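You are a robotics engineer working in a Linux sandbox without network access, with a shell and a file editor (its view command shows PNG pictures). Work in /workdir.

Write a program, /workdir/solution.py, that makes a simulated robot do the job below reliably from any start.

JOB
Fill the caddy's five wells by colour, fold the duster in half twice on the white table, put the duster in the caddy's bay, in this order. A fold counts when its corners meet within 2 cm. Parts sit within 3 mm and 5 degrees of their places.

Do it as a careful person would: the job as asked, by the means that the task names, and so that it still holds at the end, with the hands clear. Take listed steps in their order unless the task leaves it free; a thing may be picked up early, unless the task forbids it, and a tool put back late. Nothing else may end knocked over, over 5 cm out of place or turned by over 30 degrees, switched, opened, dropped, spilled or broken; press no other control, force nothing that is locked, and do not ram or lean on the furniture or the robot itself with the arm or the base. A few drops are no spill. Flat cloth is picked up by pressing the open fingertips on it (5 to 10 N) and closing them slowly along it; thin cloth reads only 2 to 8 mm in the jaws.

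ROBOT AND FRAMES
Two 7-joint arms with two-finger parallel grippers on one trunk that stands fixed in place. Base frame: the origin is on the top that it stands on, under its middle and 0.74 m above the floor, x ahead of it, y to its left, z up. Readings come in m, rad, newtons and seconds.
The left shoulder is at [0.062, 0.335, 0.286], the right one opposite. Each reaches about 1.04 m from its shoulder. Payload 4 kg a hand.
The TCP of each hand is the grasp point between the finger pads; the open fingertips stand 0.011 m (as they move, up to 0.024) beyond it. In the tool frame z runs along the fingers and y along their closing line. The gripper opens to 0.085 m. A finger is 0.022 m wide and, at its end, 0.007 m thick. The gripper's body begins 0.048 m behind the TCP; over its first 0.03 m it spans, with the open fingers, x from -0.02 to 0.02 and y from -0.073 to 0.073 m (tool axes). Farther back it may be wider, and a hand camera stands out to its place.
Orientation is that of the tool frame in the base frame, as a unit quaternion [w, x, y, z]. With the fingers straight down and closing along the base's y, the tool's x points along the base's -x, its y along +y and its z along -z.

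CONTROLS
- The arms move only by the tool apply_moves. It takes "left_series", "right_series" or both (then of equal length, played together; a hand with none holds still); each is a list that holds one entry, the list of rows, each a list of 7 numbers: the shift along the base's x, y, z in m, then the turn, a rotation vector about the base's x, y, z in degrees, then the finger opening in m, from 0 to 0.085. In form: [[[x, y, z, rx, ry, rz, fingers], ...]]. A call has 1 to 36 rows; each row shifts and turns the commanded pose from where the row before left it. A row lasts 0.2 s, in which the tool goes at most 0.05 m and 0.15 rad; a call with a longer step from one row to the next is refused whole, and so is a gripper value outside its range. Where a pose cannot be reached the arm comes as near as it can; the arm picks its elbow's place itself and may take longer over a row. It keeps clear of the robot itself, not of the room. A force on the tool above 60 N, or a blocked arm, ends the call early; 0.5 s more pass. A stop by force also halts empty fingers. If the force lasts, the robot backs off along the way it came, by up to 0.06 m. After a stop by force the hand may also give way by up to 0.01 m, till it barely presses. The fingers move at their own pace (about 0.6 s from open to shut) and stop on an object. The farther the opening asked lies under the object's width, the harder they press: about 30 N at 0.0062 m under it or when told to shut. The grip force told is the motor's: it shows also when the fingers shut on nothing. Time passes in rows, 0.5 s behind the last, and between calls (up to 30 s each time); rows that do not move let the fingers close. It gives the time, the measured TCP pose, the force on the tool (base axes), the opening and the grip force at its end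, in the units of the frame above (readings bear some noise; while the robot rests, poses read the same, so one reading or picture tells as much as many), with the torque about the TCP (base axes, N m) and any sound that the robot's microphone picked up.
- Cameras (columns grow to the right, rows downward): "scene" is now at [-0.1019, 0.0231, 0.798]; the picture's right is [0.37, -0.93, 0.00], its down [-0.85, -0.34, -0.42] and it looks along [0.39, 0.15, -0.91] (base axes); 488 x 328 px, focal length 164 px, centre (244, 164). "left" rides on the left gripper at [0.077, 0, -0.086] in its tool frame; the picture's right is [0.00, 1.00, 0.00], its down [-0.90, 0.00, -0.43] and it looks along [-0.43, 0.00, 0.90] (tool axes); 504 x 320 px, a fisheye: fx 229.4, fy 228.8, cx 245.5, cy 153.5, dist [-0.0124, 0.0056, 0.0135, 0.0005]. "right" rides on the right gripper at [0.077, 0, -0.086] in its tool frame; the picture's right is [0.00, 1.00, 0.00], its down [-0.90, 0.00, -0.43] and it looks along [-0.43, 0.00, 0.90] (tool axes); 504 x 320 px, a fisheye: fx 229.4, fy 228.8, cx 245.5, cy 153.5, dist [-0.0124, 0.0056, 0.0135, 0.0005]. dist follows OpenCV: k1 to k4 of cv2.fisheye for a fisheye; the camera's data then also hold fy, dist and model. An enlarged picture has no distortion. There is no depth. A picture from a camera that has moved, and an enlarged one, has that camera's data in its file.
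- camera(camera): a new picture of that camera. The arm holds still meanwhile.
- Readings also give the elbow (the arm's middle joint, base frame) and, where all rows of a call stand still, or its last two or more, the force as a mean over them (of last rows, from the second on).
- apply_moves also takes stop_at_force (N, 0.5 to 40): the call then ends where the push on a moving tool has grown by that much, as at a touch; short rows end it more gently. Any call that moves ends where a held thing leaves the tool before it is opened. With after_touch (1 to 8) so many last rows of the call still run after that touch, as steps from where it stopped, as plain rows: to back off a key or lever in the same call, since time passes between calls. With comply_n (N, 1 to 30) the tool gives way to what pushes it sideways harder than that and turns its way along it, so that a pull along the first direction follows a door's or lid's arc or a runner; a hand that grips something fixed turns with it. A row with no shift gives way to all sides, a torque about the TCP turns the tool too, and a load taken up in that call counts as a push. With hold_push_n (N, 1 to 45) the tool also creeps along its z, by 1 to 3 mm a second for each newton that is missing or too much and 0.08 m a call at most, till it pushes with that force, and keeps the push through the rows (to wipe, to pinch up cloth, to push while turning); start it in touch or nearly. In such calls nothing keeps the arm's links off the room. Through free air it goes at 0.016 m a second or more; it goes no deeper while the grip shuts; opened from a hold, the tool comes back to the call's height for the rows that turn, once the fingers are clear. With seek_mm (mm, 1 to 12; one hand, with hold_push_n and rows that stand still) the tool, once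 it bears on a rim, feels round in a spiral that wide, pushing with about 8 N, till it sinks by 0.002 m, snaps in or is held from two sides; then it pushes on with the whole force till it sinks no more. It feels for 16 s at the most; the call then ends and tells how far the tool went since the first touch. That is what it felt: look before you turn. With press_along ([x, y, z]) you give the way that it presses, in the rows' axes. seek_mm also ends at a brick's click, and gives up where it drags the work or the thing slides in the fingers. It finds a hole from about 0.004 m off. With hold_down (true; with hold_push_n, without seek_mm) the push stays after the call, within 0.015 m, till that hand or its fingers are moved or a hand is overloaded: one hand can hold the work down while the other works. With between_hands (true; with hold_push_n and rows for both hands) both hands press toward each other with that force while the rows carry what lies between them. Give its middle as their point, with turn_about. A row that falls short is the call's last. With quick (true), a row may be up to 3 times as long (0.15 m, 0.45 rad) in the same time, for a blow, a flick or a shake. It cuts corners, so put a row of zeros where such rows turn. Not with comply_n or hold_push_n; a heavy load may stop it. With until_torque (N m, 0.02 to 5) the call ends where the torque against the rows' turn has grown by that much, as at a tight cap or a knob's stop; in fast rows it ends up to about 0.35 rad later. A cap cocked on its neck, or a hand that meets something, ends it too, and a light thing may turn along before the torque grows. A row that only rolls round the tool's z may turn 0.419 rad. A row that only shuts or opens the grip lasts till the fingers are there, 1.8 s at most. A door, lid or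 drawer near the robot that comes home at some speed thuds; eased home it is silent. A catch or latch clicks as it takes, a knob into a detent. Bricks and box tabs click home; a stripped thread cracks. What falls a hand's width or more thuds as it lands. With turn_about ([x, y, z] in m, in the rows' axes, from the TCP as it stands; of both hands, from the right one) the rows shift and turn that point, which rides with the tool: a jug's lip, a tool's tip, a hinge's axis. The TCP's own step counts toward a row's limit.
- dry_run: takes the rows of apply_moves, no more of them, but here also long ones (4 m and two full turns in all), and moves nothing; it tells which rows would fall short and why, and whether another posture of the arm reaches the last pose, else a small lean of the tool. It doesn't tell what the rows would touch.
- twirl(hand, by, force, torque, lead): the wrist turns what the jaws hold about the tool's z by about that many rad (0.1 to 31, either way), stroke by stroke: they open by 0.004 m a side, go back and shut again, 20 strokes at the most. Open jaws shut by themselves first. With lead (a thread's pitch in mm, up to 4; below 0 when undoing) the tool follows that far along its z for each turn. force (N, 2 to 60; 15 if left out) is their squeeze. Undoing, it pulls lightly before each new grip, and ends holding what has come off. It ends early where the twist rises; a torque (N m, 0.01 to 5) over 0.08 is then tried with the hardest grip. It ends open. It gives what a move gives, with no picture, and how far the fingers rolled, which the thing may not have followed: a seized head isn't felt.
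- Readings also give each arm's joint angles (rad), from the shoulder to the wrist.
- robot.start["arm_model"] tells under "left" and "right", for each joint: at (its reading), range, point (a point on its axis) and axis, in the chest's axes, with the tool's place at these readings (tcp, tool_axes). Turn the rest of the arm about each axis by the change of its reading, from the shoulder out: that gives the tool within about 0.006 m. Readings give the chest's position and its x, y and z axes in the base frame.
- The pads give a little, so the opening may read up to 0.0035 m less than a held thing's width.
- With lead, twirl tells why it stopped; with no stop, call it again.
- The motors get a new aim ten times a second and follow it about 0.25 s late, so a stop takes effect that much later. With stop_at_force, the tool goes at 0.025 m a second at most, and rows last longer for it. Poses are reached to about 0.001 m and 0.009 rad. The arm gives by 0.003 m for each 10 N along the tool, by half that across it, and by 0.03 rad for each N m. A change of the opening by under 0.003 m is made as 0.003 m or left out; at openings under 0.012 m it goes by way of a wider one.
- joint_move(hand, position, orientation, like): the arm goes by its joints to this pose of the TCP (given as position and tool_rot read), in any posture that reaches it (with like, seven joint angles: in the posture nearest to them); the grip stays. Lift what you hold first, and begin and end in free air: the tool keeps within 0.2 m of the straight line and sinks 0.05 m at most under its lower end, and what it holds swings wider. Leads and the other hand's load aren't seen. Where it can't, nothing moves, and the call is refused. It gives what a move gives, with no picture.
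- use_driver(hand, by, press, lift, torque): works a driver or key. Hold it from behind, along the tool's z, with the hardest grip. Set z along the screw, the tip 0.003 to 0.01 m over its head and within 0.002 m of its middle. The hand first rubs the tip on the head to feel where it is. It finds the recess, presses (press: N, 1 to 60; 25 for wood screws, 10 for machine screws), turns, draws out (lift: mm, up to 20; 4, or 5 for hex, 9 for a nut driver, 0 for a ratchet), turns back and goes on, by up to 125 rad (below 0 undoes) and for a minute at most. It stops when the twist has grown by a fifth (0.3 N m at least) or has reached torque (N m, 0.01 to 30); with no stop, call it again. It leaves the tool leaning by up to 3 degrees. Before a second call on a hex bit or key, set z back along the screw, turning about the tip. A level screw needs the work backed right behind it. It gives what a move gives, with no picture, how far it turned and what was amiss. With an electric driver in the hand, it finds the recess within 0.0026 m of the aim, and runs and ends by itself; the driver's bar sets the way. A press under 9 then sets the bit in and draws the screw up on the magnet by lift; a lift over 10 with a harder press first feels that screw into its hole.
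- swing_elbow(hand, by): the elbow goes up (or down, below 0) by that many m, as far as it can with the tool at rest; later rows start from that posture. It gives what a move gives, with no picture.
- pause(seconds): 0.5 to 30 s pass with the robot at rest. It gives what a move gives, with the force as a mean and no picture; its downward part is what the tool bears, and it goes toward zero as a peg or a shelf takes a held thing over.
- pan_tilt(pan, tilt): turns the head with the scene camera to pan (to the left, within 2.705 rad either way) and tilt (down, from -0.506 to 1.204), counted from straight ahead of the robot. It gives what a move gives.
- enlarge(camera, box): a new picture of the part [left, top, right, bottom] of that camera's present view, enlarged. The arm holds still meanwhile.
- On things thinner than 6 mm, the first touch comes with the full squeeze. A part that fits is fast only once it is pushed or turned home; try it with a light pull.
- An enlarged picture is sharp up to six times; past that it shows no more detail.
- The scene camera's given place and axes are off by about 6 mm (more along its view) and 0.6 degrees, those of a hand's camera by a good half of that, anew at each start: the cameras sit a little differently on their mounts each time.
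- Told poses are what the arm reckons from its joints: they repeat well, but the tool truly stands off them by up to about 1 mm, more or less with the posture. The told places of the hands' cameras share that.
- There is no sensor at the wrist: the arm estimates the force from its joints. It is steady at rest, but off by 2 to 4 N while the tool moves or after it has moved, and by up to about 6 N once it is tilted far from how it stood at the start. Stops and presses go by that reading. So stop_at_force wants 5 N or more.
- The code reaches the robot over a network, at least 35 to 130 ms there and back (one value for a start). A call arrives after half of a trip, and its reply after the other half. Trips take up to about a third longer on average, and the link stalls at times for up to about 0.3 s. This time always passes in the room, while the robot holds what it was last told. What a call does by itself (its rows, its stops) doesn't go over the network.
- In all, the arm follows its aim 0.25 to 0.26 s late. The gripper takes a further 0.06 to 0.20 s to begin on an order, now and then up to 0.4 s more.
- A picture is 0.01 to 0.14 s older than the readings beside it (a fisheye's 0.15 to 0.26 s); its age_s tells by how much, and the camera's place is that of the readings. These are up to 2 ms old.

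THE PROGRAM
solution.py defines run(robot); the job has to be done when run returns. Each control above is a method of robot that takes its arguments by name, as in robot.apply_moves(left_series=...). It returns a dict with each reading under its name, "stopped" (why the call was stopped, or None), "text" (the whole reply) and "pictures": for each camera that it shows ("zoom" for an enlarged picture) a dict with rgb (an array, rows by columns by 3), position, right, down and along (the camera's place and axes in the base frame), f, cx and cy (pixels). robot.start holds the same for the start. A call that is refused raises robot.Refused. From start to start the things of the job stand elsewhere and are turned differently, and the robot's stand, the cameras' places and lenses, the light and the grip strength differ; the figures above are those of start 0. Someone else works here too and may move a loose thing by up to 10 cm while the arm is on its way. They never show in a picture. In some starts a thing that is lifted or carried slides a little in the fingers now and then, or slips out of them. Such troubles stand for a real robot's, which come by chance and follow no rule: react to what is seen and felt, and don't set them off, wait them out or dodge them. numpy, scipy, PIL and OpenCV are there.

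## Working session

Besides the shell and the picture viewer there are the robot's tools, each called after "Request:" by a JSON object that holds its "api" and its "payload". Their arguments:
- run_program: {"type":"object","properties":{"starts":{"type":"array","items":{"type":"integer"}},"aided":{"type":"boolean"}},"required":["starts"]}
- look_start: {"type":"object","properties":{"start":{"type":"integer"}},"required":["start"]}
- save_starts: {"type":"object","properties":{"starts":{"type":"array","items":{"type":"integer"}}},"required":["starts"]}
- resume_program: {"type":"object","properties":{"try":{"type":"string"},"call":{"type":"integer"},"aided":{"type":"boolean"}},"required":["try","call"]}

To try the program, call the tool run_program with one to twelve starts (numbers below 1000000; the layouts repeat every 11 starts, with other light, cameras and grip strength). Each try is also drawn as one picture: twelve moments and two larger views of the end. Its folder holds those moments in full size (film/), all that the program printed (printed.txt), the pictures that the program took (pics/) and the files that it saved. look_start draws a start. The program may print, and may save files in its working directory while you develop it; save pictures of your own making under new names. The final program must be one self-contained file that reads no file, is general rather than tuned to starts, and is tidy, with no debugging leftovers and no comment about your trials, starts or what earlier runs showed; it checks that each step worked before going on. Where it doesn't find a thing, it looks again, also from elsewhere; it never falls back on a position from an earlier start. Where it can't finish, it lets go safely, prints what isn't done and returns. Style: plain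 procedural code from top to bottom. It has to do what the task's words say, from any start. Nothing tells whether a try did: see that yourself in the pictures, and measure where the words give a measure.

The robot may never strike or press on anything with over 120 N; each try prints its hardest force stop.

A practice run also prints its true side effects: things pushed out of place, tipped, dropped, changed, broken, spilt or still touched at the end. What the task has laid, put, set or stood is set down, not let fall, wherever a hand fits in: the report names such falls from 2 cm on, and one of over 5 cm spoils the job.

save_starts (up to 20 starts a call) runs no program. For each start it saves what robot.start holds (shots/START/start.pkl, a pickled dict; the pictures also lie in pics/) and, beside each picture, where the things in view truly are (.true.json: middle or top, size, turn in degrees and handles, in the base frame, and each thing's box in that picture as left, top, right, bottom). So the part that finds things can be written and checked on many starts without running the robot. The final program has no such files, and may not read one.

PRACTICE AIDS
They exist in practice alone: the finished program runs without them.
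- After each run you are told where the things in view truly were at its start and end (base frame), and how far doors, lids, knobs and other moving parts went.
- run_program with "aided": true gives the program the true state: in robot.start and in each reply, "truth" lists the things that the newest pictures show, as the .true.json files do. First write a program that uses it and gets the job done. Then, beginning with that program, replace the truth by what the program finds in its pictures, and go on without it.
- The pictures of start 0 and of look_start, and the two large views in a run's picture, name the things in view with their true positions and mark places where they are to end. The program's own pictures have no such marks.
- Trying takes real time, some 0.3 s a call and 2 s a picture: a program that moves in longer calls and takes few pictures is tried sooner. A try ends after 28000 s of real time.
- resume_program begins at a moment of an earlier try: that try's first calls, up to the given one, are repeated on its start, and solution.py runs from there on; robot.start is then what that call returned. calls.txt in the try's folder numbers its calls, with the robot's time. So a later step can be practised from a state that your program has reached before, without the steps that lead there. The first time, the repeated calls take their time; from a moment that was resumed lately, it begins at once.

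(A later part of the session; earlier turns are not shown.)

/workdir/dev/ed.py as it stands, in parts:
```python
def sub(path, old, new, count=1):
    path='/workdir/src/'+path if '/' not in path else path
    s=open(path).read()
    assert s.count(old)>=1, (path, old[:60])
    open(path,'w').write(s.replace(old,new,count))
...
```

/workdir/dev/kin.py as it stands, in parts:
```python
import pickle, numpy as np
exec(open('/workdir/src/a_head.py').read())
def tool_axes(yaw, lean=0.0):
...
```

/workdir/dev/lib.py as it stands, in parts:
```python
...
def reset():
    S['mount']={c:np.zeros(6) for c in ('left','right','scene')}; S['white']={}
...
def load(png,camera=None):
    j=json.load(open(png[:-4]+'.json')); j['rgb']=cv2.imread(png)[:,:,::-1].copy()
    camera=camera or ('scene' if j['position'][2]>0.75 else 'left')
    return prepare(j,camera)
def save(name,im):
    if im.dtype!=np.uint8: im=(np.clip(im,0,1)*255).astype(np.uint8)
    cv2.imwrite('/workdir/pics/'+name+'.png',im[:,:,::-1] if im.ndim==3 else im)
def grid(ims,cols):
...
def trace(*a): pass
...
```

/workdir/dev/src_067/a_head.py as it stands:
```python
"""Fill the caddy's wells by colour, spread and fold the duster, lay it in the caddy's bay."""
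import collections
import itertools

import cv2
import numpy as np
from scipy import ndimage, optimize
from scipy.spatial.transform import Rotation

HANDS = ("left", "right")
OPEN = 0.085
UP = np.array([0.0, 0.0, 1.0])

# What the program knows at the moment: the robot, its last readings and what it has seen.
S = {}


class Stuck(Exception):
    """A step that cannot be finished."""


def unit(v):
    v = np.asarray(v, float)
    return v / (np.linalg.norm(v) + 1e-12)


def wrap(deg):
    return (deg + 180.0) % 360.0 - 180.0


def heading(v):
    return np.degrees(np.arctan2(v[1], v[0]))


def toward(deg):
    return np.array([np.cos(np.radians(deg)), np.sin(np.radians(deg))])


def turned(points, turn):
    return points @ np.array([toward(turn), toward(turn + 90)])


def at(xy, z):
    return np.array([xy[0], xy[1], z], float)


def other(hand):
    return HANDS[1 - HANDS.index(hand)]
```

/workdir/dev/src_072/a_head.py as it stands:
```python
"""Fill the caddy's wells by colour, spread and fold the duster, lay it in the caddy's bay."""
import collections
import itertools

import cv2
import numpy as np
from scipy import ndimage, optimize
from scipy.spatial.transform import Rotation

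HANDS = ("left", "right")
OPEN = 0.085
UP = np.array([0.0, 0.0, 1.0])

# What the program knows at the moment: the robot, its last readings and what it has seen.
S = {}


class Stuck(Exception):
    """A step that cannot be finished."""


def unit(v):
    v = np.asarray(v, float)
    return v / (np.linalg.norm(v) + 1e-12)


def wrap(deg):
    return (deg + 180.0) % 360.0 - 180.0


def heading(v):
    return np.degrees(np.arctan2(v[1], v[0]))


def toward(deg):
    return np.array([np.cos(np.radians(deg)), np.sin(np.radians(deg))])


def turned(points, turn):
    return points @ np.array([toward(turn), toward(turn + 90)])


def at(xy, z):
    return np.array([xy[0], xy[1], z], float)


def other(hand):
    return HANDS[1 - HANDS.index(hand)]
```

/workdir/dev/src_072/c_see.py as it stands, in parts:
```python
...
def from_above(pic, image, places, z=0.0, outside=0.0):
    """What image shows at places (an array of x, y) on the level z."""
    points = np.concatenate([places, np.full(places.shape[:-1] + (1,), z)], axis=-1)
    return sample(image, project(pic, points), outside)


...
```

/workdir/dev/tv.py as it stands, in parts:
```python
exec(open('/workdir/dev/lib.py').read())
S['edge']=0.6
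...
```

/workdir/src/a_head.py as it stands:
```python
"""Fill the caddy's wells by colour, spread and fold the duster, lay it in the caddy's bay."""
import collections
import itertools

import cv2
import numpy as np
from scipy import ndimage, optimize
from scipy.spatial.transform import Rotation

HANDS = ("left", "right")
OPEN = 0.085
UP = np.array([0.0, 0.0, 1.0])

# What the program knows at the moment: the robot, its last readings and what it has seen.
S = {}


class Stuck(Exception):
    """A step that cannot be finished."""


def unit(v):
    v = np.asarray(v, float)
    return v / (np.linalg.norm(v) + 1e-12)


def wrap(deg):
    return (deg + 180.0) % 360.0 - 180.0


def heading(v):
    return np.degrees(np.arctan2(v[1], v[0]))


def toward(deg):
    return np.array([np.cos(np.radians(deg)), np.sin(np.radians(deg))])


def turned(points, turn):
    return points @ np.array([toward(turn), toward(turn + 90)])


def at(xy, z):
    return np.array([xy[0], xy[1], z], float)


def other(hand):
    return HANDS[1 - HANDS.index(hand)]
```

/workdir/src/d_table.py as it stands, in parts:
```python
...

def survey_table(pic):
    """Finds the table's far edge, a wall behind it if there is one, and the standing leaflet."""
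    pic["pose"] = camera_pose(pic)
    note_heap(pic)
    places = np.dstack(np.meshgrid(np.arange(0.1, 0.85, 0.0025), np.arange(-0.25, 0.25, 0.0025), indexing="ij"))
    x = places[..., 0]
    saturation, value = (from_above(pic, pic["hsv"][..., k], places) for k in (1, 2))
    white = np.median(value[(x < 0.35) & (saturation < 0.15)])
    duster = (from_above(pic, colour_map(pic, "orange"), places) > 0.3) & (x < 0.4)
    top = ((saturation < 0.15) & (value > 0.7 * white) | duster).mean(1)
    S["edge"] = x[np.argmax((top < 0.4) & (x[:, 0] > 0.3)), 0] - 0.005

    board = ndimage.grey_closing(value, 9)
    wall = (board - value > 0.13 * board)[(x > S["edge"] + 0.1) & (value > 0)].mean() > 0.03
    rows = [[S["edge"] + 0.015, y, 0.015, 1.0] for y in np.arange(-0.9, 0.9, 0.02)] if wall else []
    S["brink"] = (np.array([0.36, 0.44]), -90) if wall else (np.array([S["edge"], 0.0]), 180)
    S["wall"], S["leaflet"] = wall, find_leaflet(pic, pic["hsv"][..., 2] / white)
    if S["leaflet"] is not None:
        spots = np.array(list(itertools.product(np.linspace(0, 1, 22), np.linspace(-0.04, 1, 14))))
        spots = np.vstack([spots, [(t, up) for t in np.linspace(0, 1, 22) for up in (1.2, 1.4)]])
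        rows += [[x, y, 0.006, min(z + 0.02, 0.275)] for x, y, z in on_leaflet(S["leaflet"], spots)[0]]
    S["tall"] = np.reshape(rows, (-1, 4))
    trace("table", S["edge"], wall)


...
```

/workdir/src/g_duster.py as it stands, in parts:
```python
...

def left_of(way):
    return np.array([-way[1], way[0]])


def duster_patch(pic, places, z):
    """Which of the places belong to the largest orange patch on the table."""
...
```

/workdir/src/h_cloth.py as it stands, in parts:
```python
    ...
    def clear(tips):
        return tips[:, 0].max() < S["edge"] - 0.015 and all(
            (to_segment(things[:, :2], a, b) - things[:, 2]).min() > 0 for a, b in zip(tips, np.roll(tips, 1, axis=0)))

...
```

```bash
cd /workdir; cat dev/ed.py dev/lib.py dev/resume.py dev/c5.py dev/seq.py dev/tw.py dev/mp.py dev/q5.py dev/b1.py; cat dev/states.txt; ls runs | tail -14; ls dev
```

```text
def sub(path, old, new, count=1):
    path='/workdir/src/'+path if '/' not in path else path
    s=open(path).read()
    assert s.count(old)>=1, (path, old[:60])
    open(path,'w').write(s.replace(old,new,count))
def between(path, a, b, new):
    path='/workdir/src/'+path if '/' not in path else path
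    s=open(path).read(); i=s.index(a); j=s.index(b,i) if b else len(s)
    open(path,'w').write(s[:i]+new+s[j:])
B,G,H,I,F,Z='b_arm.py','g_duster.py','h_cloth.py','i_fold.py','f_wells.py','z_run.py'
import json,glob,pickle,os,sys
for f in sorted(glob.glob('/workdir/src/*.py')): exec(compile(open(f).read(),f,'exec'))
def reset():
    S['mount']={c:np.zeros(6) for c in ('left','right','scene')}; S['white']={}
reset()
def load(png,camera=None):
    j=json.load(open(png[:-4]+'.json')); j['rgb']=cv2.imread(png)[:,:,::-1].copy()
    camera=camera or ('scene' if j['position'][2]>0.75 else 'left')
    return prepare(j,camera)
def save(name,im):
    if im.dtype!=np.uint8: im=(np.clip(im,0,1)*255).astype(np.uint8)
    cv2.imwrite('/workdir/pics/'+name+'.png',im[:,:,::-1] if im.ndim==3 else im)
def grid(ims,cols):
    H=max(i.shape[0] for i in ims);W=max(i.shape[1] for i in ims)
    cols=min(cols,len(ims));rows=(len(ims)+cols-1)//cols
    m=np.zeros((rows*H,cols*W,3),np.uint8)
    for k,i in enumerate(ims):
        if i.dtype!=np.uint8: i=(np.clip(i,0,1)*255).astype(np.uint8)
        if i.ndim==2: i=np.dstack([i]*3)
        r,c=divmod(k,cols);m[r*H:r*H+i.shape[0],c*W:c*W+i.shape[1]]=i
    return m
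def trace(*a): pass
def loadpk(f):
    tag,pic,t,white=pickle.load(open(f,'rb'))
    S['white'][pic['camera']]=white; pose=pic['pose']
    p=prepare({k:v for k,v in pic.items() if k not in HUES},pic['camera']); p['pose']=pose; return p,t

# ---- practice only: go on from a saved state
def restore(robot):
    import glob, pickle
    for f in ["/workdir/runs/" + r for r in open("/workdir/dev/states.txt").read().split()]:
        try: d = pickle.load(open(f, "rb"))
        except Exception: continue
        n = d.get("now")
        if n and abs(n["time_s"] - robot.start["time_s"]) < 4 and all(np.allclose(n[h + "_position"], robot.start[h + "_position"], atol=0.002) for h in HANDS):
            S.clear(); S.update(d); S["robot"] = robot; S["now"] = robot.start
            _T["n"] = d["calls"]; trace("restored", f)
            return
    raise RuntimeError("no state at %s" % robot.start["time_s"])
def run(robot):
    restore(robot)
    try:
        experiment()
    except Stuck as trouble:
        print("Not done:", trouble)
def true_corners():
    return np.array(_T["truth"]["duster"]["own_corners"])
def shot(tag, camera="scene", points=None):
    if points is None and camera == "scene": points = [[x, y, 0] for x in (0.03, 0.5) for y in (-0.33, 0.33)]
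    pic = look(camera, points)
    _T["k"] = _T.get("k", 0) + 1
    cv2.imwrite("s%02d_%s.png" % (_T["k"], tag), pic["rgb"][:, :, ::-1])
    t = _T["truth"].get("duster", {})
    trace("shot", _T["k"], tag, t.get("own_corners"), t.get("lies_open"), t.get("top_z"))
    import pickle
    pickle.dump((tag, {k: v for k, v in pic.items() if k not in ("hsv", "balanced")}, t, S["white"].get(camera)), open("s%02d.pk" % _T["k"], "wb"))
    return pic
def adopt(robot, f):
    import pickle
    d = pickle.load(open("/workdir/runs/" + f + "/end.pkl", "rb"))
    S.clear(); S.update(d); S["robot"] = robot; S["now"] = robot.start
    rest()
    for h in HANDS:
        S["aim"][h] = make_pose((0, 0), 0, 0, opening=S["now"][h + "_width"] if S["now"][h + "_width"] > 0.012 and S["now"][h + "_grip_force"] < 5 else 0.0); resync(h)
def run(robot):
    names = open("/workdir/dev/states.txt").read().split()
    if names[0] == "adopt": adopt(robot, names[1])
    else: restore(robot)
    try:
        experiment()
    except Stuck as trouble:
        print("Not done:", trouble)
def pairs():
    c = true_corners(); d = np.linalg.norm(c[:, None] - c, axis=2)
    return np.sort(d[np.triu_indices(4, 1)] * 1000).round().astype(int).tolist()
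def close_on(grips, push, steps):
    shares = [1, 1, *np.linspace(1, 0.012 / max(p[6] for p in grips.values()), steps)[1:], 0]
    play({hand: np.array([changed(S["aim"][hand], opening=pose[6] * share) for share in shares]) for hand, pose in grips.items()}, hold_push_n=push, press_along=[0, 0, -1])
    if any(S["aim"][hand][6] > 0 for hand in grips) or S["now"]["stopped"]:
        play({hand: np.array([changed(S["aim"][hand], opening=o) for o in (min(width(hand), 0.015), 0)]) for hand in grips}, hold_push_n=push, press_along=[0, 0, -1])
    rest()
def experiment():
    import json
    P = json.load(open("/workdir/dev/P.json")); trace(P)
    S["heap"] = np.zeros((0, 4))
    seen = see_duster(0.005); corners = neat(seen, toward(P["way"]), 1)
    back, front = (corners[0] + corners[1]) / 2, (corners[2] + corners[3]) / 2
    out, along = unit(back - front), unit(corners[1] - corners[0] + corners[2] - corners[3])
    for off, opening, push, steps in P["trials"]:
        choices = pinch_choices((back - 0.0095 * out + off * along, heading(along), opening), (front + 0.017 * out + off * along, heading(along), opening), leans=(8,))
        if not choices: trace("none"); continue
        grips = min(choices, key=effort); B = list(grips)[1]
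        if not touch(grips, None): trace("no touch"); continue
        close_on(grips, push, steps); shot("pinched", B)
        trace("RES", off, opening, push, steps, [round(width(h) * 1e4) for h in grips], pairs()[:4])
        wide = opening
        propped = {h: changed(S["aim"][h], opening=0.034) for h in grips if width(h) > P["strut"]}
        if propped:
            move_together({h: changed(p, z=0.032, opening=0.0) for h, p in propped.items()}, {h: changed(p, z=0.034) for h, p in propped.items()}, {h: changed(p, z=0.034) for h, p in propped.items()})
            for h in propped: move(h, changed(S["aim"][h], z=0.005), step=0.004, stop_at_force=5)
            close_on(propped, push, 5); shot("bite", B); wide = 0.085
            trace("RES bite", [round(width(h) * 1e4) for h in grips], pairs()[:4])
        move_together({h: changed(S["aim"][h], z=0.06) for h in grips}); rest(); shot("up", B)
        trace("RES up", [round(width(h) * 1e4) for h in grips], pairs()[:4])
        move_together({h: changed(S["aim"][h], z=0.032) for h in grips}, step=0.01)
        spread_fingers({h: np.zeros(2) for h in grips}, 0.085, 9)
        for h in grips: grip(h, 0.004)
        come_down({h: S["aim"][h] for h in grips})
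        spread_fingers({h: np.zeros(2) for h in grips}, 0.085, 9)
        shot("after", B); trace("RES after", pairs()[:4])
import sys,re,glob,os
dirs=[]
for a in sys.argv[1:]: dirs+=sorted([os.path.basename(d) for d in glob.glob('/workdir/runs/'+a+'*')],key=lambda d:(d[:3],int(d.split('start')[1])))
for d in dirs:
    out=[]
    for l in open(f'/workdir/runs/{d}/log.txt'):
        m=re.search(r'TRUE (\d+) seen .*\]\] ([\d.None]+) dist (.*)',l)
        if m:
            out.append(f"| {m[1]}:{m[2]}"); last=l
        elif 'variants' in l: out.append(l.split()[1]+' V'+''.join(l.split()[-2:]))
        elif '] round' in l:
            f=l.split('round ')[1][0]; s=''.join(w[0] for w in re.findall(r"'(\w+)'",l)).upper()
            out.append((f'N{f}' if f!='0' else '')+s)
            if f!='0' or len(s)==4:
                c=eval(re.search(r'(\[\[.*\]\])',last)[1]); ds=eval(last.split('dist ')[1]); out.append('z'+'.'.join(str(q[2]) for q in c)+('' if f=='0' else ' d%d,%d'%tuple(ds[:2]) if f=='1' else ' d%d'%ds[-1]))
        elif 'in bay' in l: out.append('INBAY d%d'%eval(last.split('dist ')[1])[-1])
        elif '] sites' in l:
            ss=re.findall(r"\], -?\d+, '?(\w+)'?, (\w+), -?\d+\)",l); sp=re.search(r'\)\] (\S+)',l)[1]
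            out.append('+'.join(('c' if c=='True' else 'h')+(a if a!='None' else '') for a,c in ss)+('' if sp=='None' else '/%d'%(float(sp)*1000))+('^' if 'OVER' in l else ''))
        elif '] iron' in l: out.append('iron')
        elif '] uncurl' in l: out.append('unc%d'%l.count('array'))
        elif '] stretch' in l: out.append('str%d'%(float(l.split()[3])*1000))
        elif '] lack' in l: out.append('L%d'%(float(l.split()[3])*1000))
        elif '] fold ' in l: out.append('FOLD'+l.split()[-1])
        elif '] unwind' in l: out.append('UW')
        elif '] slide' in l: out.append('SLIDE')
        elif 'clamp' in l: out.append('cl'+l.split()[3][3:])
        elif 'raised' in l: out.append('BAY')
        elif 'STOP' in l: out.append('STOP('+('drop' if 'left the tool' in l else 'force' if 'force' in l else '?')+')')
        elif 'pinched' in l:
            w=[float(x) for x in re.findall(r', ([\d.]+)\)',l)]
            out.append('P'+','.join('%d'%round(x*1e4) for x in w))
        elif 'laid False' in l: out.append('LAIDX')
        elif 'hard to park' in l: out.append('PARK')
        elif 'END' in l: out.append(l.split()[1]+' wall %d cpu %d'%(float(l.split()[4]),float(l.split()[6])))
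    print(d,' '.join(o for o in out if o)); print()
__name__='x'
exec(open('/workdir/dev/tv.py').read())
import re
ims=[]; size=310
for spec in sys.argv[2:]:
    d,ks=spec.split(':'); acts={}; k=0
    for l in open('/workdir/runs/%s/log.txt'%d):
        m=re.search(r'TRUE (\d+) ',l)
        if m: k=int(m[1]); acts[k]=[[],'']
        elif '] sites' in l: acts[k][0]=re.findall(r'\(\[(-?[\d.]+), (-?[\d.]+)\], (-?\d+)',l)
        elif 'pinched' in l: acts[k][1]+=' P'+','.join('%d'%round(float(x)*1e4) for x in re.findall(r', ([\d.]+)\)',l))
        elif '] plan' in l and k: acts[k][1]+=' to%d'%heading([float(x) for x in re.search(r'\[\s*(-?[\d.]+)\s+(-?[\d.]+)\s*\]',l[12:]).groups()])
        elif 'laid False' in l: acts[k][1]+=' X'
    for part in ks.split(','):
      a,b=(part.split('-')+[part])[:2] if '-' in part else (part,part)
      for k in range(int(a),int(b)+1):
        if not os.path.exists('/workdir/runs/%s/s%02d.pk'%(d,k)): continue
        p,t=loadpk('/workdir/runs/%s/s%02d.pk'%(d,k))
        spots=MAP[duster_patch(p,MAP,0.002)]
        if len(spots)<50: continue
        seen=map_duster(p,spots,0.002); cs=[c for c in seen['corners'] if c['clear']>0.7]
        im=draw(seen,t,cs,'',size=size); mid=seen['places'][seen['patch']].mean(0)
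        px=lambda q: tuple(int(round(v)) for v in ((np.asarray(q)[:2]-mid+0.22)/(0.44/size))[::-1])
        for x,y,c in acts.get(k,[[]])[0]:
            c0=np.array([float(x),float(y)]); w=toward(float(c))
            for s,col in ((1,(0,0,0)),(-1,(255,255,255))): cv2.line(im,px(c0+s*w*0.0245-0.011*left_of(w)),px(c0+s*w*0.0245+0.011*left_of(w)),col,3)
        cv2.putText(im,'%s %d %.2f%s'%(d[9:],k,t.get('lies_open',0),acts.get(k,[0,''])[1]),(3,14),0,0.5,(0,255,255),1); ims.append(im)
save('m',grid(ims,int(sys.argv[1])))
# montage of raw pictures: cols width DIR:1-5,7 ...
import sys,glob,cv2,numpy as np
cols,W=int(sys.argv[1]),int(sys.argv[2]); ims=[]
for spec in sys.argv[3:]:
    d,ks=spec.split(':')
    for part in ks.split(','):
        a,b=part.split('-') if '-' in part else (part,part)
        for k in range(int(a),int(b)+1):
            for f in glob.glob('/workdir/runs/%s/s%02d_*.png'%(d,k)):
                im=cv2.imread(f); s=min(W/im.shape[1],W*0.8/im.shape[0]); im=cv2.resize(im,None,fx=s,fy=s,interpolation=cv2.INTER_AREA)
                cv2.putText(im,d[9:]+' '+f.split('/')[-1][1:-4],(3,14),0,0.5,(255,0,0),1); ims.append(im)
H=max(i.shape[0] for i in ims); rows=-(-len(ims)//cols); m=np.zeros((rows*H,cols*W,3),np.uint8)
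for k,i in enumerate(ims): r,c=divmod(k,cols); m[r*H:r*H+i.shape[0],c*W:c*W+i.shape[1]]=i
cv2.imwrite('/workdir/pics/m.png',m)
__name__='x'
exec(open('/workdir/dev/tv.py').read())
import time
np.set_printoptions(precision=3,suppress=True,linewidth=200)
def trace(*a):
    if a[0] not in('pinched',): print('   ',*a)
def in_reach(p): return True
def play(paths,**k):
    for h,p in paths.items():
        rows=np.array(rows_of(S['aim'][h],p)); assert np.linalg.norm(rows[:,:3],axis=1).max()<0.05 and np.linalg.norm(rows[:,3:6],axis=1).max()<8.6,rows
        S['aim'][h]=p[-1].copy()
    return True
def rest(*a): pass
def unmoved(s): return True
def raise_elbow(h): pass
def width(h): return 0.003
def peek(*a): pass
def look(h,pts=None): return p
def true_heights(tips):
    c=np.array(t['own_corners']); return [c[np.argmin(np.linalg.norm(c[:, :2] - tip, axis=1)), 2] for tip in tips]
for f in sorted(glob.glob('/workdir/runs/%s*/s*.pk'%sys.argv[1])):
    p,t=loadpk(f)
    if t.get('lies_open',0)<0.9 or p['camera']!='scene': continue
    S.clear(); S.update(pickle.load(open(os.path.dirname(f)+'/wells.pkl','rb'))); S.update({"heap": np.zeros((0, 4)), "tried": [], "shares": [], "laid by": [], "touch-ups": 0,'variant':1}); S['now']['stopped']=None
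    S["brink"] = (np.array([0.36, 0.44]), -90) if S['wall'] else (np.array([S["edge"], 0.0]), 180)
    seen=map_duster(p,MAP[duster_patch(p,MAP,0.002)],0.002); own=sheet_corners(seen)
    shown = len(own) == 4 and all(corner["lies"] != "hidden" for corner in own)
    if not shown: continue
    tc=np.array(t['own_corners']); d=np.linalg.norm(tc[:,None]-tc,axis=2)
    print(f[14:-3],[c['lies'] for c in own],np.sort(d[np.triu_indices(4,1)]),tc[:,2]); t0=time.time()
    mend=flaw_of(seen,own)
    if mend: print('  mend',mend())
    else:
        plan=plan_first_fold(seen,own); print('  fold',plan is not None and first_fold(seen,plan))
    print('  %.1fs'%(time.time()-t0))
__name__='x'
exec(open('/workdir/dev/tv.py').read())
np.set_printoptions(precision=3,suppress=True,linewidth=200)
S.clear(); S.update(pickle.load(open('/workdir/runs/072_start13/wells.pkl','rb'))); S['heap']=np.zeros((0,4))
things=obstacles(duster=False)
def cands(hand,tip,z,yaw,most=60):
    out=[]
    for a in range(0,most+1,10):
        for h in (range(0,360,20) if a else [0]):
            p=make_pose(tip,z,yaw,opening=0); p=oriented(p,tipping(toward(h),a)@axes_of(p)); p[:2]+=tip-fingertips(p); p=wound(hand,p)
            if posture(hand,p)[2][0]>0.04 and gap_to_robot(hand,p)[0]>0.012 and gap_to_things(p[None],things)>0.01: out.append((a,h,p))
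    return out
for wd in (-90,-75,-105):
 way=toward(wd); lat=left_of(way)
 for xm in (0.35,0.38,0.41):
    out=[]
    for s,z in ((-0.05,0.33),(-0.05,0.19),(0.02,0.17),(0.12,0.1),(0.2,0.065)):
        mid=np.array([xm,0.45])+s*way
        R=cands('right',mid-0.108*lat,z,45+90+wd+90); L=cands('left',mid+0.108*lat,z,45+wd+90)
        best=None
        for a,h,p in R:
            if not L: break
            g=gap_between({'right':p[None],'left':np.array([q[2] for q in L])})
            for (b,k,q),gg in zip(L,g):
                if gg>0.012 and (best is None or a+b<best[0]): best=(a+b,a,h,b,k,int(gg*1e3))
        out.append(best and best[1:])
    print(wd,xm,out)
067_start1/at410.pkl
072_start23
073_start1
074_start25
074_start26
074_start27
074_start28
074_start29
074_start31
074_start33
074_start34
074_start36
074_start37
074_start38
074_start39
P.json
b1.py
base.py
bottles.pkl
c0.py
c1.py
c2.py
c3.py
c4.py
c5.py
e1.py
e2.py
e_wells_old.txt
ed.py
f1.py
f2.py
f3.py
f4.py
hook.py
kin.py
lib.py
log.sh
mont.py
moves.py
mp.py
new_runs.py
p1.py
p2.py
p3.py
p4.py
param.txt
q1.py
q2.py
q3.py
q4.py
q5.py
rb.sh
resume.py
seq.py
src_065
src_067
src_072
states.txt
t1.py
t5.py
t6.py
tc.py
tm.py
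tp.py
tv.py
tw.py
```

```bash
cd /workdir; cat > solution.py <<'E'
import time
def run(robot):
    print("begin", time.time())
    for _ in range(2): robot.pause(seconds=5)
    print("end", time.time())
E
grep -n "def bay_frame" -A32 src/f_wells.py src/e_find.py | head -80; python3 dev/seq.py 072_start23 073 074_start25 074_start26 074_start33
```

```text
src/e_find.py:152:def bay_frame():
src/e_find.py-153-    """The bay's middle and its axes: along the row of wells, and away from it to the right."""
src/e_find.py-154-    first, last = S["wells"]["purple"], S["wells"]["blue"]
src/e_find.py-155-    along = unit(last - first)
src/e_find.py-156-    axes = np.array([along, [along[1], -along[0]]])
src/e_find.py-157-    return first + [0.088, 0.138] @ axes, axes
src/e_find.py-158-
src/e_find.py-159-
src/e_find.py-160-def bay_walls():
src/e_find.py-161-    middle, axes = bay_frame()
src/e_find.py-162-    steps = np.linspace(-1, 1, 27)
src/e_find.py-163-    spots = np.array([spot for t in steps for spot in ((t, -1), (t, 1), (-1, t), (1, t))]) * (BAY / 2 + 0.0025)
src/e_find.py-164-    return [[*xy, 0.003, WELL_TOP] for xy in middle + spots @ axes]
src/e_find.py-165-
src/e_find.py-166-
src/e_find.py-167-def ground(xy):
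src/e_find.py-168-    """Height of what a part stands on at xy: the table or the floor of the caddy's bay."""
src/e_find.py-169-    middle, axes = bay_frame()
src/e_find.py-170-    return WELL_FLOOR if np.all(np.abs(axes @ (xy[:2] - middle)) < BAY / 2) else 0.0
src/e_find.py-171-
src/e_find.py-172-
src/e_find.py-173-def fit_lying(pics, part, middle):
src/e_find.py-174-    """The best match of the part lying flat at middle's height: (x, y, z, heading of its top) and the score."""
src/e_find.py-175-    def match(u):
src/e_find.py-176-        return np.mean([overlap(pic, part, *placed(part, at(u, middle[2]), u[2], 90)) for pic in pics])
src/e_find.py-177-
src/e_find.py-178-    turn = max(range(0, 180, 15), key=lambda a: match([*middle[:2], a]))
src/e_find.py-179-    u, score = max((climb(match, [*middle[:2], a], [0.005, 0.005, 8]) for a in (turn, turn + 180)), key=lambda fit: fit[1])
src/e_find.py-180-    return [*u[:2], middle[2], u[2]], score
src/e_find.py-181-
src/e_find.py-182-
src/e_find.py-183-def find_part(pic, part, middle, reach):
src/e_find.py-184-    """The best match of the part, standing or lying, near middle: (score, foot, axis)."""
072_start23 234s] V201 | 1:0.2 ce P39 | 2:0.35 ce P31 | 3:0.47 hr+cr/150 P29,60 | 4:0.7 c20+h0/146 P23,29 | 5:0.88 FHF h0+c20/152 | 6:0.88 FHF h20+c20/151 | 7:0.88 FHF h0+c45/158 P29,16 STOP(drop) LAIDX | 8:0.4 ce P31 | 9:0.58 c20+h0/150 P29,29 | 10:0.71 hr+cr/150 P21,36 | 11:0.75 cr+hr/150 P29,21 | 12:0.84 HHHR z1.1.3.1 hr+cr/150 P23,29 | 13:0.74 h0+h0/233 P29,0 P52 UW | 14:0.65 c20+h0/134 P31,0 P31 | 15:0.72 c P31 | 16:0.47 hr+cr/150 P0,16 P36 | 17:0.32 ce P31 | 18:0.35 cr+hr/120 P29,13 P31 | 19:0.59 hr+cr/150 P60,31 | 20:0.46 ce P57 | 21:0.37 ce P52 | 22:0.41 ce P60 | 23:0.41 ce P23 | 24:0.5 h0+c0/122 P23,29 | 25:0.62 1369s] wall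 2720 cpu 38

073_start1 | 1:0.51 P P P P P 913s] wall 497 cpu 2

074_start25 STOP(drop) STOP(drop) 347s] V10 | 1:0.2 ce P36 | 2:0.54 cr+hr/150 P64,59 | 3:0.59 cr+hr/150^ P36,45 UW | 4:0.53 ce P31 | 5:0.63 cC+cC/216 P28,25 | 6:0.97 FFFF z5.3.4.13 L20 str23 | 7:0.96 FFFF z5.15.4.13 L17 str20 | 8:0.97 FFFF z5.6.4.13 L4 unc1 P20 | 10:0.99 FFFF z5.6.4.12 L5 unc1 P25 | 12:0.97 FFFF z5.6.4.9 L8 unc1 P20 | 14:0.97 FFFF z5.6.4.6 L5 FOLD1 P45,45 | 16:0.5 N1 z1.1.4.8 d8,14 FOLD2 P39,64 | 19:0.26 N2 z2.2.6.1 d16 FOLD3 P92 BAY | 21:0.26 INBAY d110 953s] wall 1487 cpu 53

074_start26 236s] V01 | 1:0.24 c P27 | 2:0.57 h0+c45/116^ P68,20 | 3:0.53 h0+c45/148 P27,14 | 4:0.74 cC+cC/216 P0,31 P24 UW | 5:0.98 HFFR z1.3.1.1 cC+cC/216 P27,20 | 6:0.92 FRHF z1.3.1.1 cC+cC/216^ P75,37 | 7:0.99 FFFF z1.4.1.1 L6 str9 | 9:1.0 FFFF z1.4.1.1 L6 str9 | 11:1.0 FFFF z1.4.1.1 L2 FOLD1 P24,24 | 13:0.51 N1 z1.1.1.1 d6,8 FOLD2 P37,75 | 16:0.26 N2 z1.1.1.14 d36 FOLD3 P99 BAY | 18:0.25 INBAY d105 ce P31 | 19:0.4 ce P24 | 20:0.52 869s] wall 1495 cpu 53

074_start33 STOP(drop) STOP(drop) 426s] V10 | 1:0.19 ce P27 | 2:0.48 cr+hr/150 P40,32 UW | 3:0.63 c45+h0/144^ P27,64 UW | 4:0.84 FF cC+cC/216^ P4,24 P20 LAIDX UW | 5:0.94 FFF cC+cC/216^ P27,24 | 6:0.93 RFFF z1.4.11.3 iron iron | 7:0.95 RFFF z1.4.11.3 iron iron | 8:0.96 FFFF z1.4.11.3 L27 str30 | 9:0.99 FFFF z2.4.11.2 L9 unc1 P0 | 11:0.98 FFFF z2.4.7.2 L6 str9 | 13:0.99 FFFF z1.4.7.1 L3 FOLD1 P24,56 | 15:0.5 N1 z2.8.6.1 d8,14 FOLD2 P32,44 | 18:0.28 N2 z4.9.1.3 d25 FOLD3 P60 BAY | 20:0.26 INBAY d28 1051s] wall 1507 cpu 58
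```

Request:
{"api": "resume_program", "payload": {"try": "074_start25", "call": 3, "aided": true}}

```text
start 25: the program ran to its end; ended at 22 s after 2 calls; force stops 0; side effects: none; picture: runs/075_start25/film.png
truly, at the start (base frame, m): glue stick middle [0.175, -0.187, 0.046], turned -120.0 degrees; oil bottle middle [0.348, -0.262, 0.044], turned -55.0 degrees; nozzle tube middle [0.2, -0.097, 0.031], turned 152.0 degrees; paste bottle middle [0.142, -0.119, 0.035], turned 180.0 degrees; grease pot middle [0.17, -0.031, 0.025], turned -135.0 degrees; duster middle [0.239, 0.192, 0.022], its own corners [[0.286, 0.185, 0.001], [0.235, 0.277, 0.001], [0.283, 0.231, 0.066], [0.191, 0.05, 0.001]], 20% lying open; white table top [0.09, 0.2, 0.0], turned -90.0 degrees; caddy's bay top [0.272, 0.525, 0.004], turned -90.0 degrees; care caddy middle [0.24, 0.525, 0.011], turned 90.0 degrees
truly, at the end (base frame, m): glue stick middle [0.175, -0.187, 0.046], turned -120.0 degrees; oil bottle middle [0.348, -0.262, 0.044], turned -55.0 degrees; nozzle tube middle [0.2, -0.097, 0.031], turned 152.0 degrees; paste bottle middle [0.142, -0.119, 0.035], turned 180.0 degrees; grease pot middle [0.17, -0.031, 0.025], turned -135.0 degrees; duster middle [0.239, 0.192, 0.022], its own corners [[0.286, 0.185, 0.001], [0.235, 0.277, 0.001], [0.283, 0.231, 0.066], [0.191, 0.05, 0.001]], 20% lying open; white table top [0.09, 0.2, 0.0], turned -90.0 degrees; caddy's bay top [0.272, 0.525, 0.004], turned -90.0 degrees; care caddy middle [0.24, 0.525, 0.011], turned 90.0 degrees
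begin 1798248063.0345314
end 1798248067.7843757
```

Request:
{"api": "resume_program", "payload": {"try": "074_start26", "call": 3, "aided": true}}

```text
start 26: the program ran to its end; ended at 20 s after 2 calls; force stops 0; side effects: none; picture: runs/076_start26/film.png
truly, at the start (base frame, m): glue stick middle [0.225, -0.04, 0.046], turned -166.0 degrees; oil bottle middle [0.364, 0.069, 0.044], turned -101.0 degrees; nozzle tube middle [0.066, -0.2, 0.031], turned 100.0 degrees; paste bottle middle [0.392, -0.232, 0.035], turned -137.0 degrees; grease pot middle [0.186, 0.043, 0.025], turned 23.0 degrees; duster middle [0.295, 0.25, 0.021], its own corners [[0.33, 0.265, 0.001], [0.254, 0.355, 0.001], [0.351, 0.279, 0.001], [0.233, 0.133, 0.001]], 24% lying open; white table top [0.14, 0.25, 0.0], turned -90.0 degrees; caddy's bay top [0.323, 0.575, 0.004], turned -90.0 degrees; care caddy middle [0.29, 0.575, 0.011], turned 90.0 degrees
truly, at the end (base frame, m): glue stick middle [0.225, -0.04, 0.046], turned -166.0 degrees; oil bottle middle [0.364, 0.069, 0.044], turned -101.0 degrees; nozzle tube middle [0.066, -0.2, 0.031], turned 100.0 degrees; paste bottle middle [0.392, -0.232, 0.035], turned -137.0 degrees; grease pot middle [0.186, 0.043, 0.025], turned 23.0 degrees; duster middle [0.295, 0.25, 0.021], its own corners [[0.33, 0.265, 0.001], [0.254, 0.355, 0.001], [0.351, 0.279, 0.001], [0.233, 0.133, 0.001]], 24% lying open; white table top [0.14, 0.25, 0.0], turned -90.0 degrees; caddy's bay top [0.323, 0.575, 0.004], turned -90.0 degrees; care caddy middle [0.29, 0.575, 0.011], turned 90.0 degrees
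begin 1798248098.483848
end 1798248105.53976
```

```bash
cd /workdir; cat dev/tv.py | head -30; ls runs/072_start13/pics | head -8; ls -d runs/07[0-2]*; cat > dev/e3.py <<'E'
__name__='x'
exec(open('/workdir/dev/lib.py').read())
ims=[]
for d in sys.argv[1:]:
    reset()
    fs=sorted(glob.glob('/workdir/runs/%s/pics/*.png'%d))
    f=[x for x in fs if 'zoom' in x][0]
    k=fs.index(f); p0=load(fs[k-1]); p=load(f,'scene'); print(f,p['rgb'].shape,fs[k-1])
    places=np.dstack(np.meshgrid(np.arange(-0.3,0.85,0.003),np.arange(-1.0,1.0,0.003),indexing='ij'))
    im=np.dstack([from_above(p0,p0['balanced'][...,c],places) for c in range(3)])
    ims.append(im[::-1,::-1])
save('m',grid(ims,2))
E
python3 dev/e3.py 072_start13 074_start25 074_start26 $(ls runs | grep -E "07[0-2]_start(2|8|10|19|21)$" | head -3)
```

```text
exec(open('/workdir/dev/lib.py').read())
S['edge']=0.6
def draw(seen,t,cs,label,size=380):
    p=seen['pic']; mid=seen['places'][seen['patch']].mean(0)
    places=square(mid,0.22,0.44/size)
    im=np.dstack([from_above(p,p['balanced'][...,k],places,0.002) for k in range(3)]); im=(np.clip(im,0,1)*255).astype(np.uint8).copy()
    px=lambda q: tuple(int(round(v)) for v in ((np.asarray(q)[:2]-places[0,0])/(0.44/size))[::-1])
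    for k,q in enumerate(t.get('own_corners',[])): cv2.circle(im,px(q),6,(0,140,0),1); cv2.putText(im,str(k),(px(q)[0]+6,px(q)[1]+12),0,0.4,(0,120,0),1)
    for c in cs or []:
        cv2.line(im,px(c['tip']),px(c['tip']+c['inward']*c['depth']),(0,0,255),1); cv2.putText(im,'%d'%(c['clear']*100),px(c['tip']-0.012*c['inward']),0,0.4,(0,0,255),1)
    cv2.putText(im,label,(3,14),0,0.45,(0,0,0),1)
    return im
if __name__=='__main__':
    ims=[]; d=sys.argv[2]
    for k in range(int(sys.argv[3]),int(sys.argv[4])+1):
        p,t=loadpk('/workdir/runs/%s/s%02d.pk'%(d,k))
        spots=MAP[duster_patch(p,MAP,0.002)]
        if len(spots)<50: continue
        seen=map_duster(p,spots,0.002); cs=[c for c in find_corners(seen) if c['clear']>0.6]
        ims.append(draw(seen,t,cs,'%d %.2f'%(k,t.get('lies_open',0))))
    save('m',grid(ims,int(sys.argv[1])))
000_left.json
000_left.png
000_right.json
000_right.png
000_scene.json
000_scene.png
010_scene.json
010_scene.png
runs/070_start1
runs/071_start1
runs/072_start12
runs/072_start13
runs/072_start14
runs/072_start15
runs/072_start16
runs/072_start17
runs/072_start18
runs/072_start19
runs/072_start20
runs/072_start22
runs/072_start23
/workdir/runs/072_start13/pics/011_zoom.png (328, 488, 3) /workdir/runs/072_start13/pics/010_scene.png
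/workdir/runs/074_start25/pics/011_zoom.png (328, 488, 3) /workdir/runs/074_start25/pics/010_scene.png
/workdir/runs/074_start26/pics/011_zoom.png (328, 488, 3) /workdir/runs/074_start26/pics/010_scene.png
/workdir/runs/072_start19/pics/011_zoom.png (328, 488, 3) /workdir/runs/072_start19/pics/010_scene.png
```

View /workdir/pics/m.png

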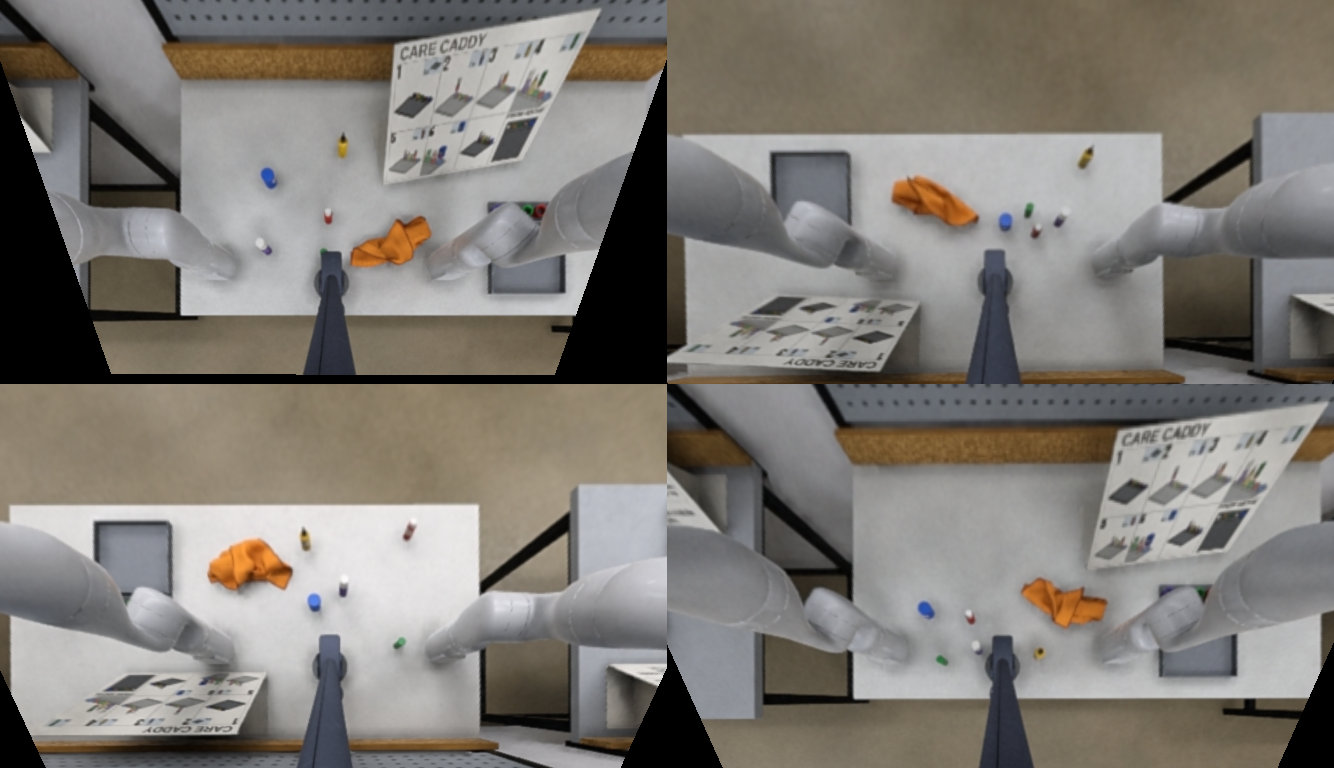

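```bash
cd /workdir; cp -r src dev/src_074; cat > /tmp/e1.py <<'E'
exec(open('/workdir/dev/ed.py').read())
D='d_table.py'
# ---- table edges
sub(D,'''def survey_table(pic):
    """Finds the table's far edge, a wall behind it if there is one, and the standing leaflet."""''','''def open_edge(pic, inland, nearest, farthest, band):
    """Where the table ends when coming from the heading inland, between those distances, and how plainly it does."""
    steps, way = np.arange(nearest, farthest, 0.001), toward(inland)
    places = -steps[:, None, None] * way + np.arange(*band, 0.01)[:, None] * np.abs(left_of(way))
    value = np.log(from_above(pic, pic["hsv"][..., 2] * (1 - pic["hsv"][..., 1]), places, outside=np.nan) + 0.05)
    fall = np.clip(np.nan_to_num(value[:-12] - value[12:]), -0.5, 0.5).mean(1)
    fall = ndimage.gaussian_filter1d(fall, 3)
    return -steps[np.argmax(fall) + 6] * way, fall.max()


def survey_table(pic):
    """Finds the table's edges, a wall behind the far one if there is one, and the standing leaflet."""''')
sub(D,'''    S["brink"] = (np.array([0.36, 0.44]), -90) if wall else (np.array([S["edge"], 0.0]), 180)
''','''    S["brink"] = S["ledge"] = (np.array([S["edge"], 0.0]), 180)
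    if wall:
        sides = {inland: open_edge(pic, inland, 0.38, 0.6, (-0.05, 0.5)) for inland in (90, -90)}
        inland = max(sides, key=lambda inland: sides[inland][1])
        S["brink"] = (sides[inland][0] + [S["edge"] - 0.22, 0], inland)
        S["ledge"] = (open_edge(pic, 0, 0.04, 0.2, (-0.4, 0.4))[0], 0)
''')
sub(D,'trace("table", S["edge"], wall)','trace("table", S["edge"], wall, S["brink"], S["ledge"])')
sub(G,'''def left_of(way):
    return np.array([-way[1], way[0]])


''','')
sub('a_head.py','''def turned(''','''def left_of(way):
    return np.array([-way[1], way[0]])


def turned(''')
E
python3 /tmp/e1.py; cat > dev/e4.py <<'E'
__name__='x'
exec(open('/workdir/dev/lib.py').read())
for d in sorted(glob.glob('/workdir/runs/07[24]_*')):
    if not os.path.exists(d+'/wells.pkl'): continue
    st=pickle.load(open(d+'/wells.pkl','rb')); S.clear(); S.update(st)
    fs=sorted(glob.glob(d+'/pics/*.png')); f=[x for x in fs if 'zoom' in x][0]; p=load(f,'scene')
    t=[x for l in open(d+'/truth.jsonl').readlines()[:3] for x in json.loads(l)['truth'] if x['name']=='white table'][0]
    c=np.array(t['top']); 
    if S['wall']: r=[open_edge(p,i,0.38,0.6,(-0.05,0.5)) for i in (90,-90)]+[open_edge(p,0,0.04,0.2,(-0.4,0.4))]; print(d[14:],'B',[(a.round(3).tolist(),round(b,2)) for a,b in r],'true',c[1]+0.69,c[0]-0.34,'edge',round(S['edge']-c[0]-0.34,4))
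    else: a,b=open_edge(p,180,0.38,0.6,(-0.3,0.3)); print(d[14:],'A',round(a[0]-c[0]-0.34,4),round(b,2),'old',round(S['edge']-c[0]-0.34,4),t.get('size'))
E
python3 dev/e4.py
```

```text
072_start12 A 0.011 0.46 old 0.01 [1.38, 0.68]
072_start13 B [([-0.0, -0.473], np.float32(0.09)), ([-0.0, 0.454], np.float32(0.3)), ([-0.096, -0.0], np.float32(0.44))] true 0.43999999999999995 -0.08000000000000002 edge 0.01
072_start14 A 0.011 0.47 old 0.01 [1.38, 0.68]
072_start16 A 0.012 0.41 old 0.0175 [1.38, 0.68]
072_start17 A 0.01 0.44 old 0.01 [1.38, 0.68]
072_start19 B [([-0.0, -0.465], np.float32(0.11)), ([-0.0, 0.447], np.float32(0.31)), ([-0.09, -0.0], np.float32(0.44))] true 0.43999999999999995 -0.08000000000000002 edge 0.005
072_start20 A 0.01 0.46 old 0.01 [1.38, 0.68]
072_start22 A 0.013 0.47 old 0.0125 [1.38, 0.68]
072_start23 A 0.012 0.44 old 0.015 [1.38, 0.68]
074_start25 A 0.009 0.48 old 0.0075 [1.38, 0.68]
074_start26 A 0.009 0.47 old 0.01 [1.38, 0.68]
074_start27 A 0.01 0.43 old 0.01 [1.38, 0.68]
074_start28 A 0.01 0.46 old 0.01 [1.38, 0.68]
074_start29 A 0.008 0.47 old 0.0075 [1.38, 0.68]
074_start31 A 0.015 0.46 old 0.015 [1.38, 0.68]
074_start33 A 0.014 0.47 old 0.0125 [1.38, 0.68]
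074_start34 A 0.012 0.45 old 0.0125 [1.38, 0.68]
074_start36 A 0.011 0.45 old 0.01 [1.38, 0.68]
074_start37 A 0.012 0.42 old 0.015 [1.38, 0.68]
074_start38 A 0.01 0.43 old 0.01 [1.38, 0.68]
074_start39 A 0.01 0.47 old 0.01 [1.38, 0.68]
```

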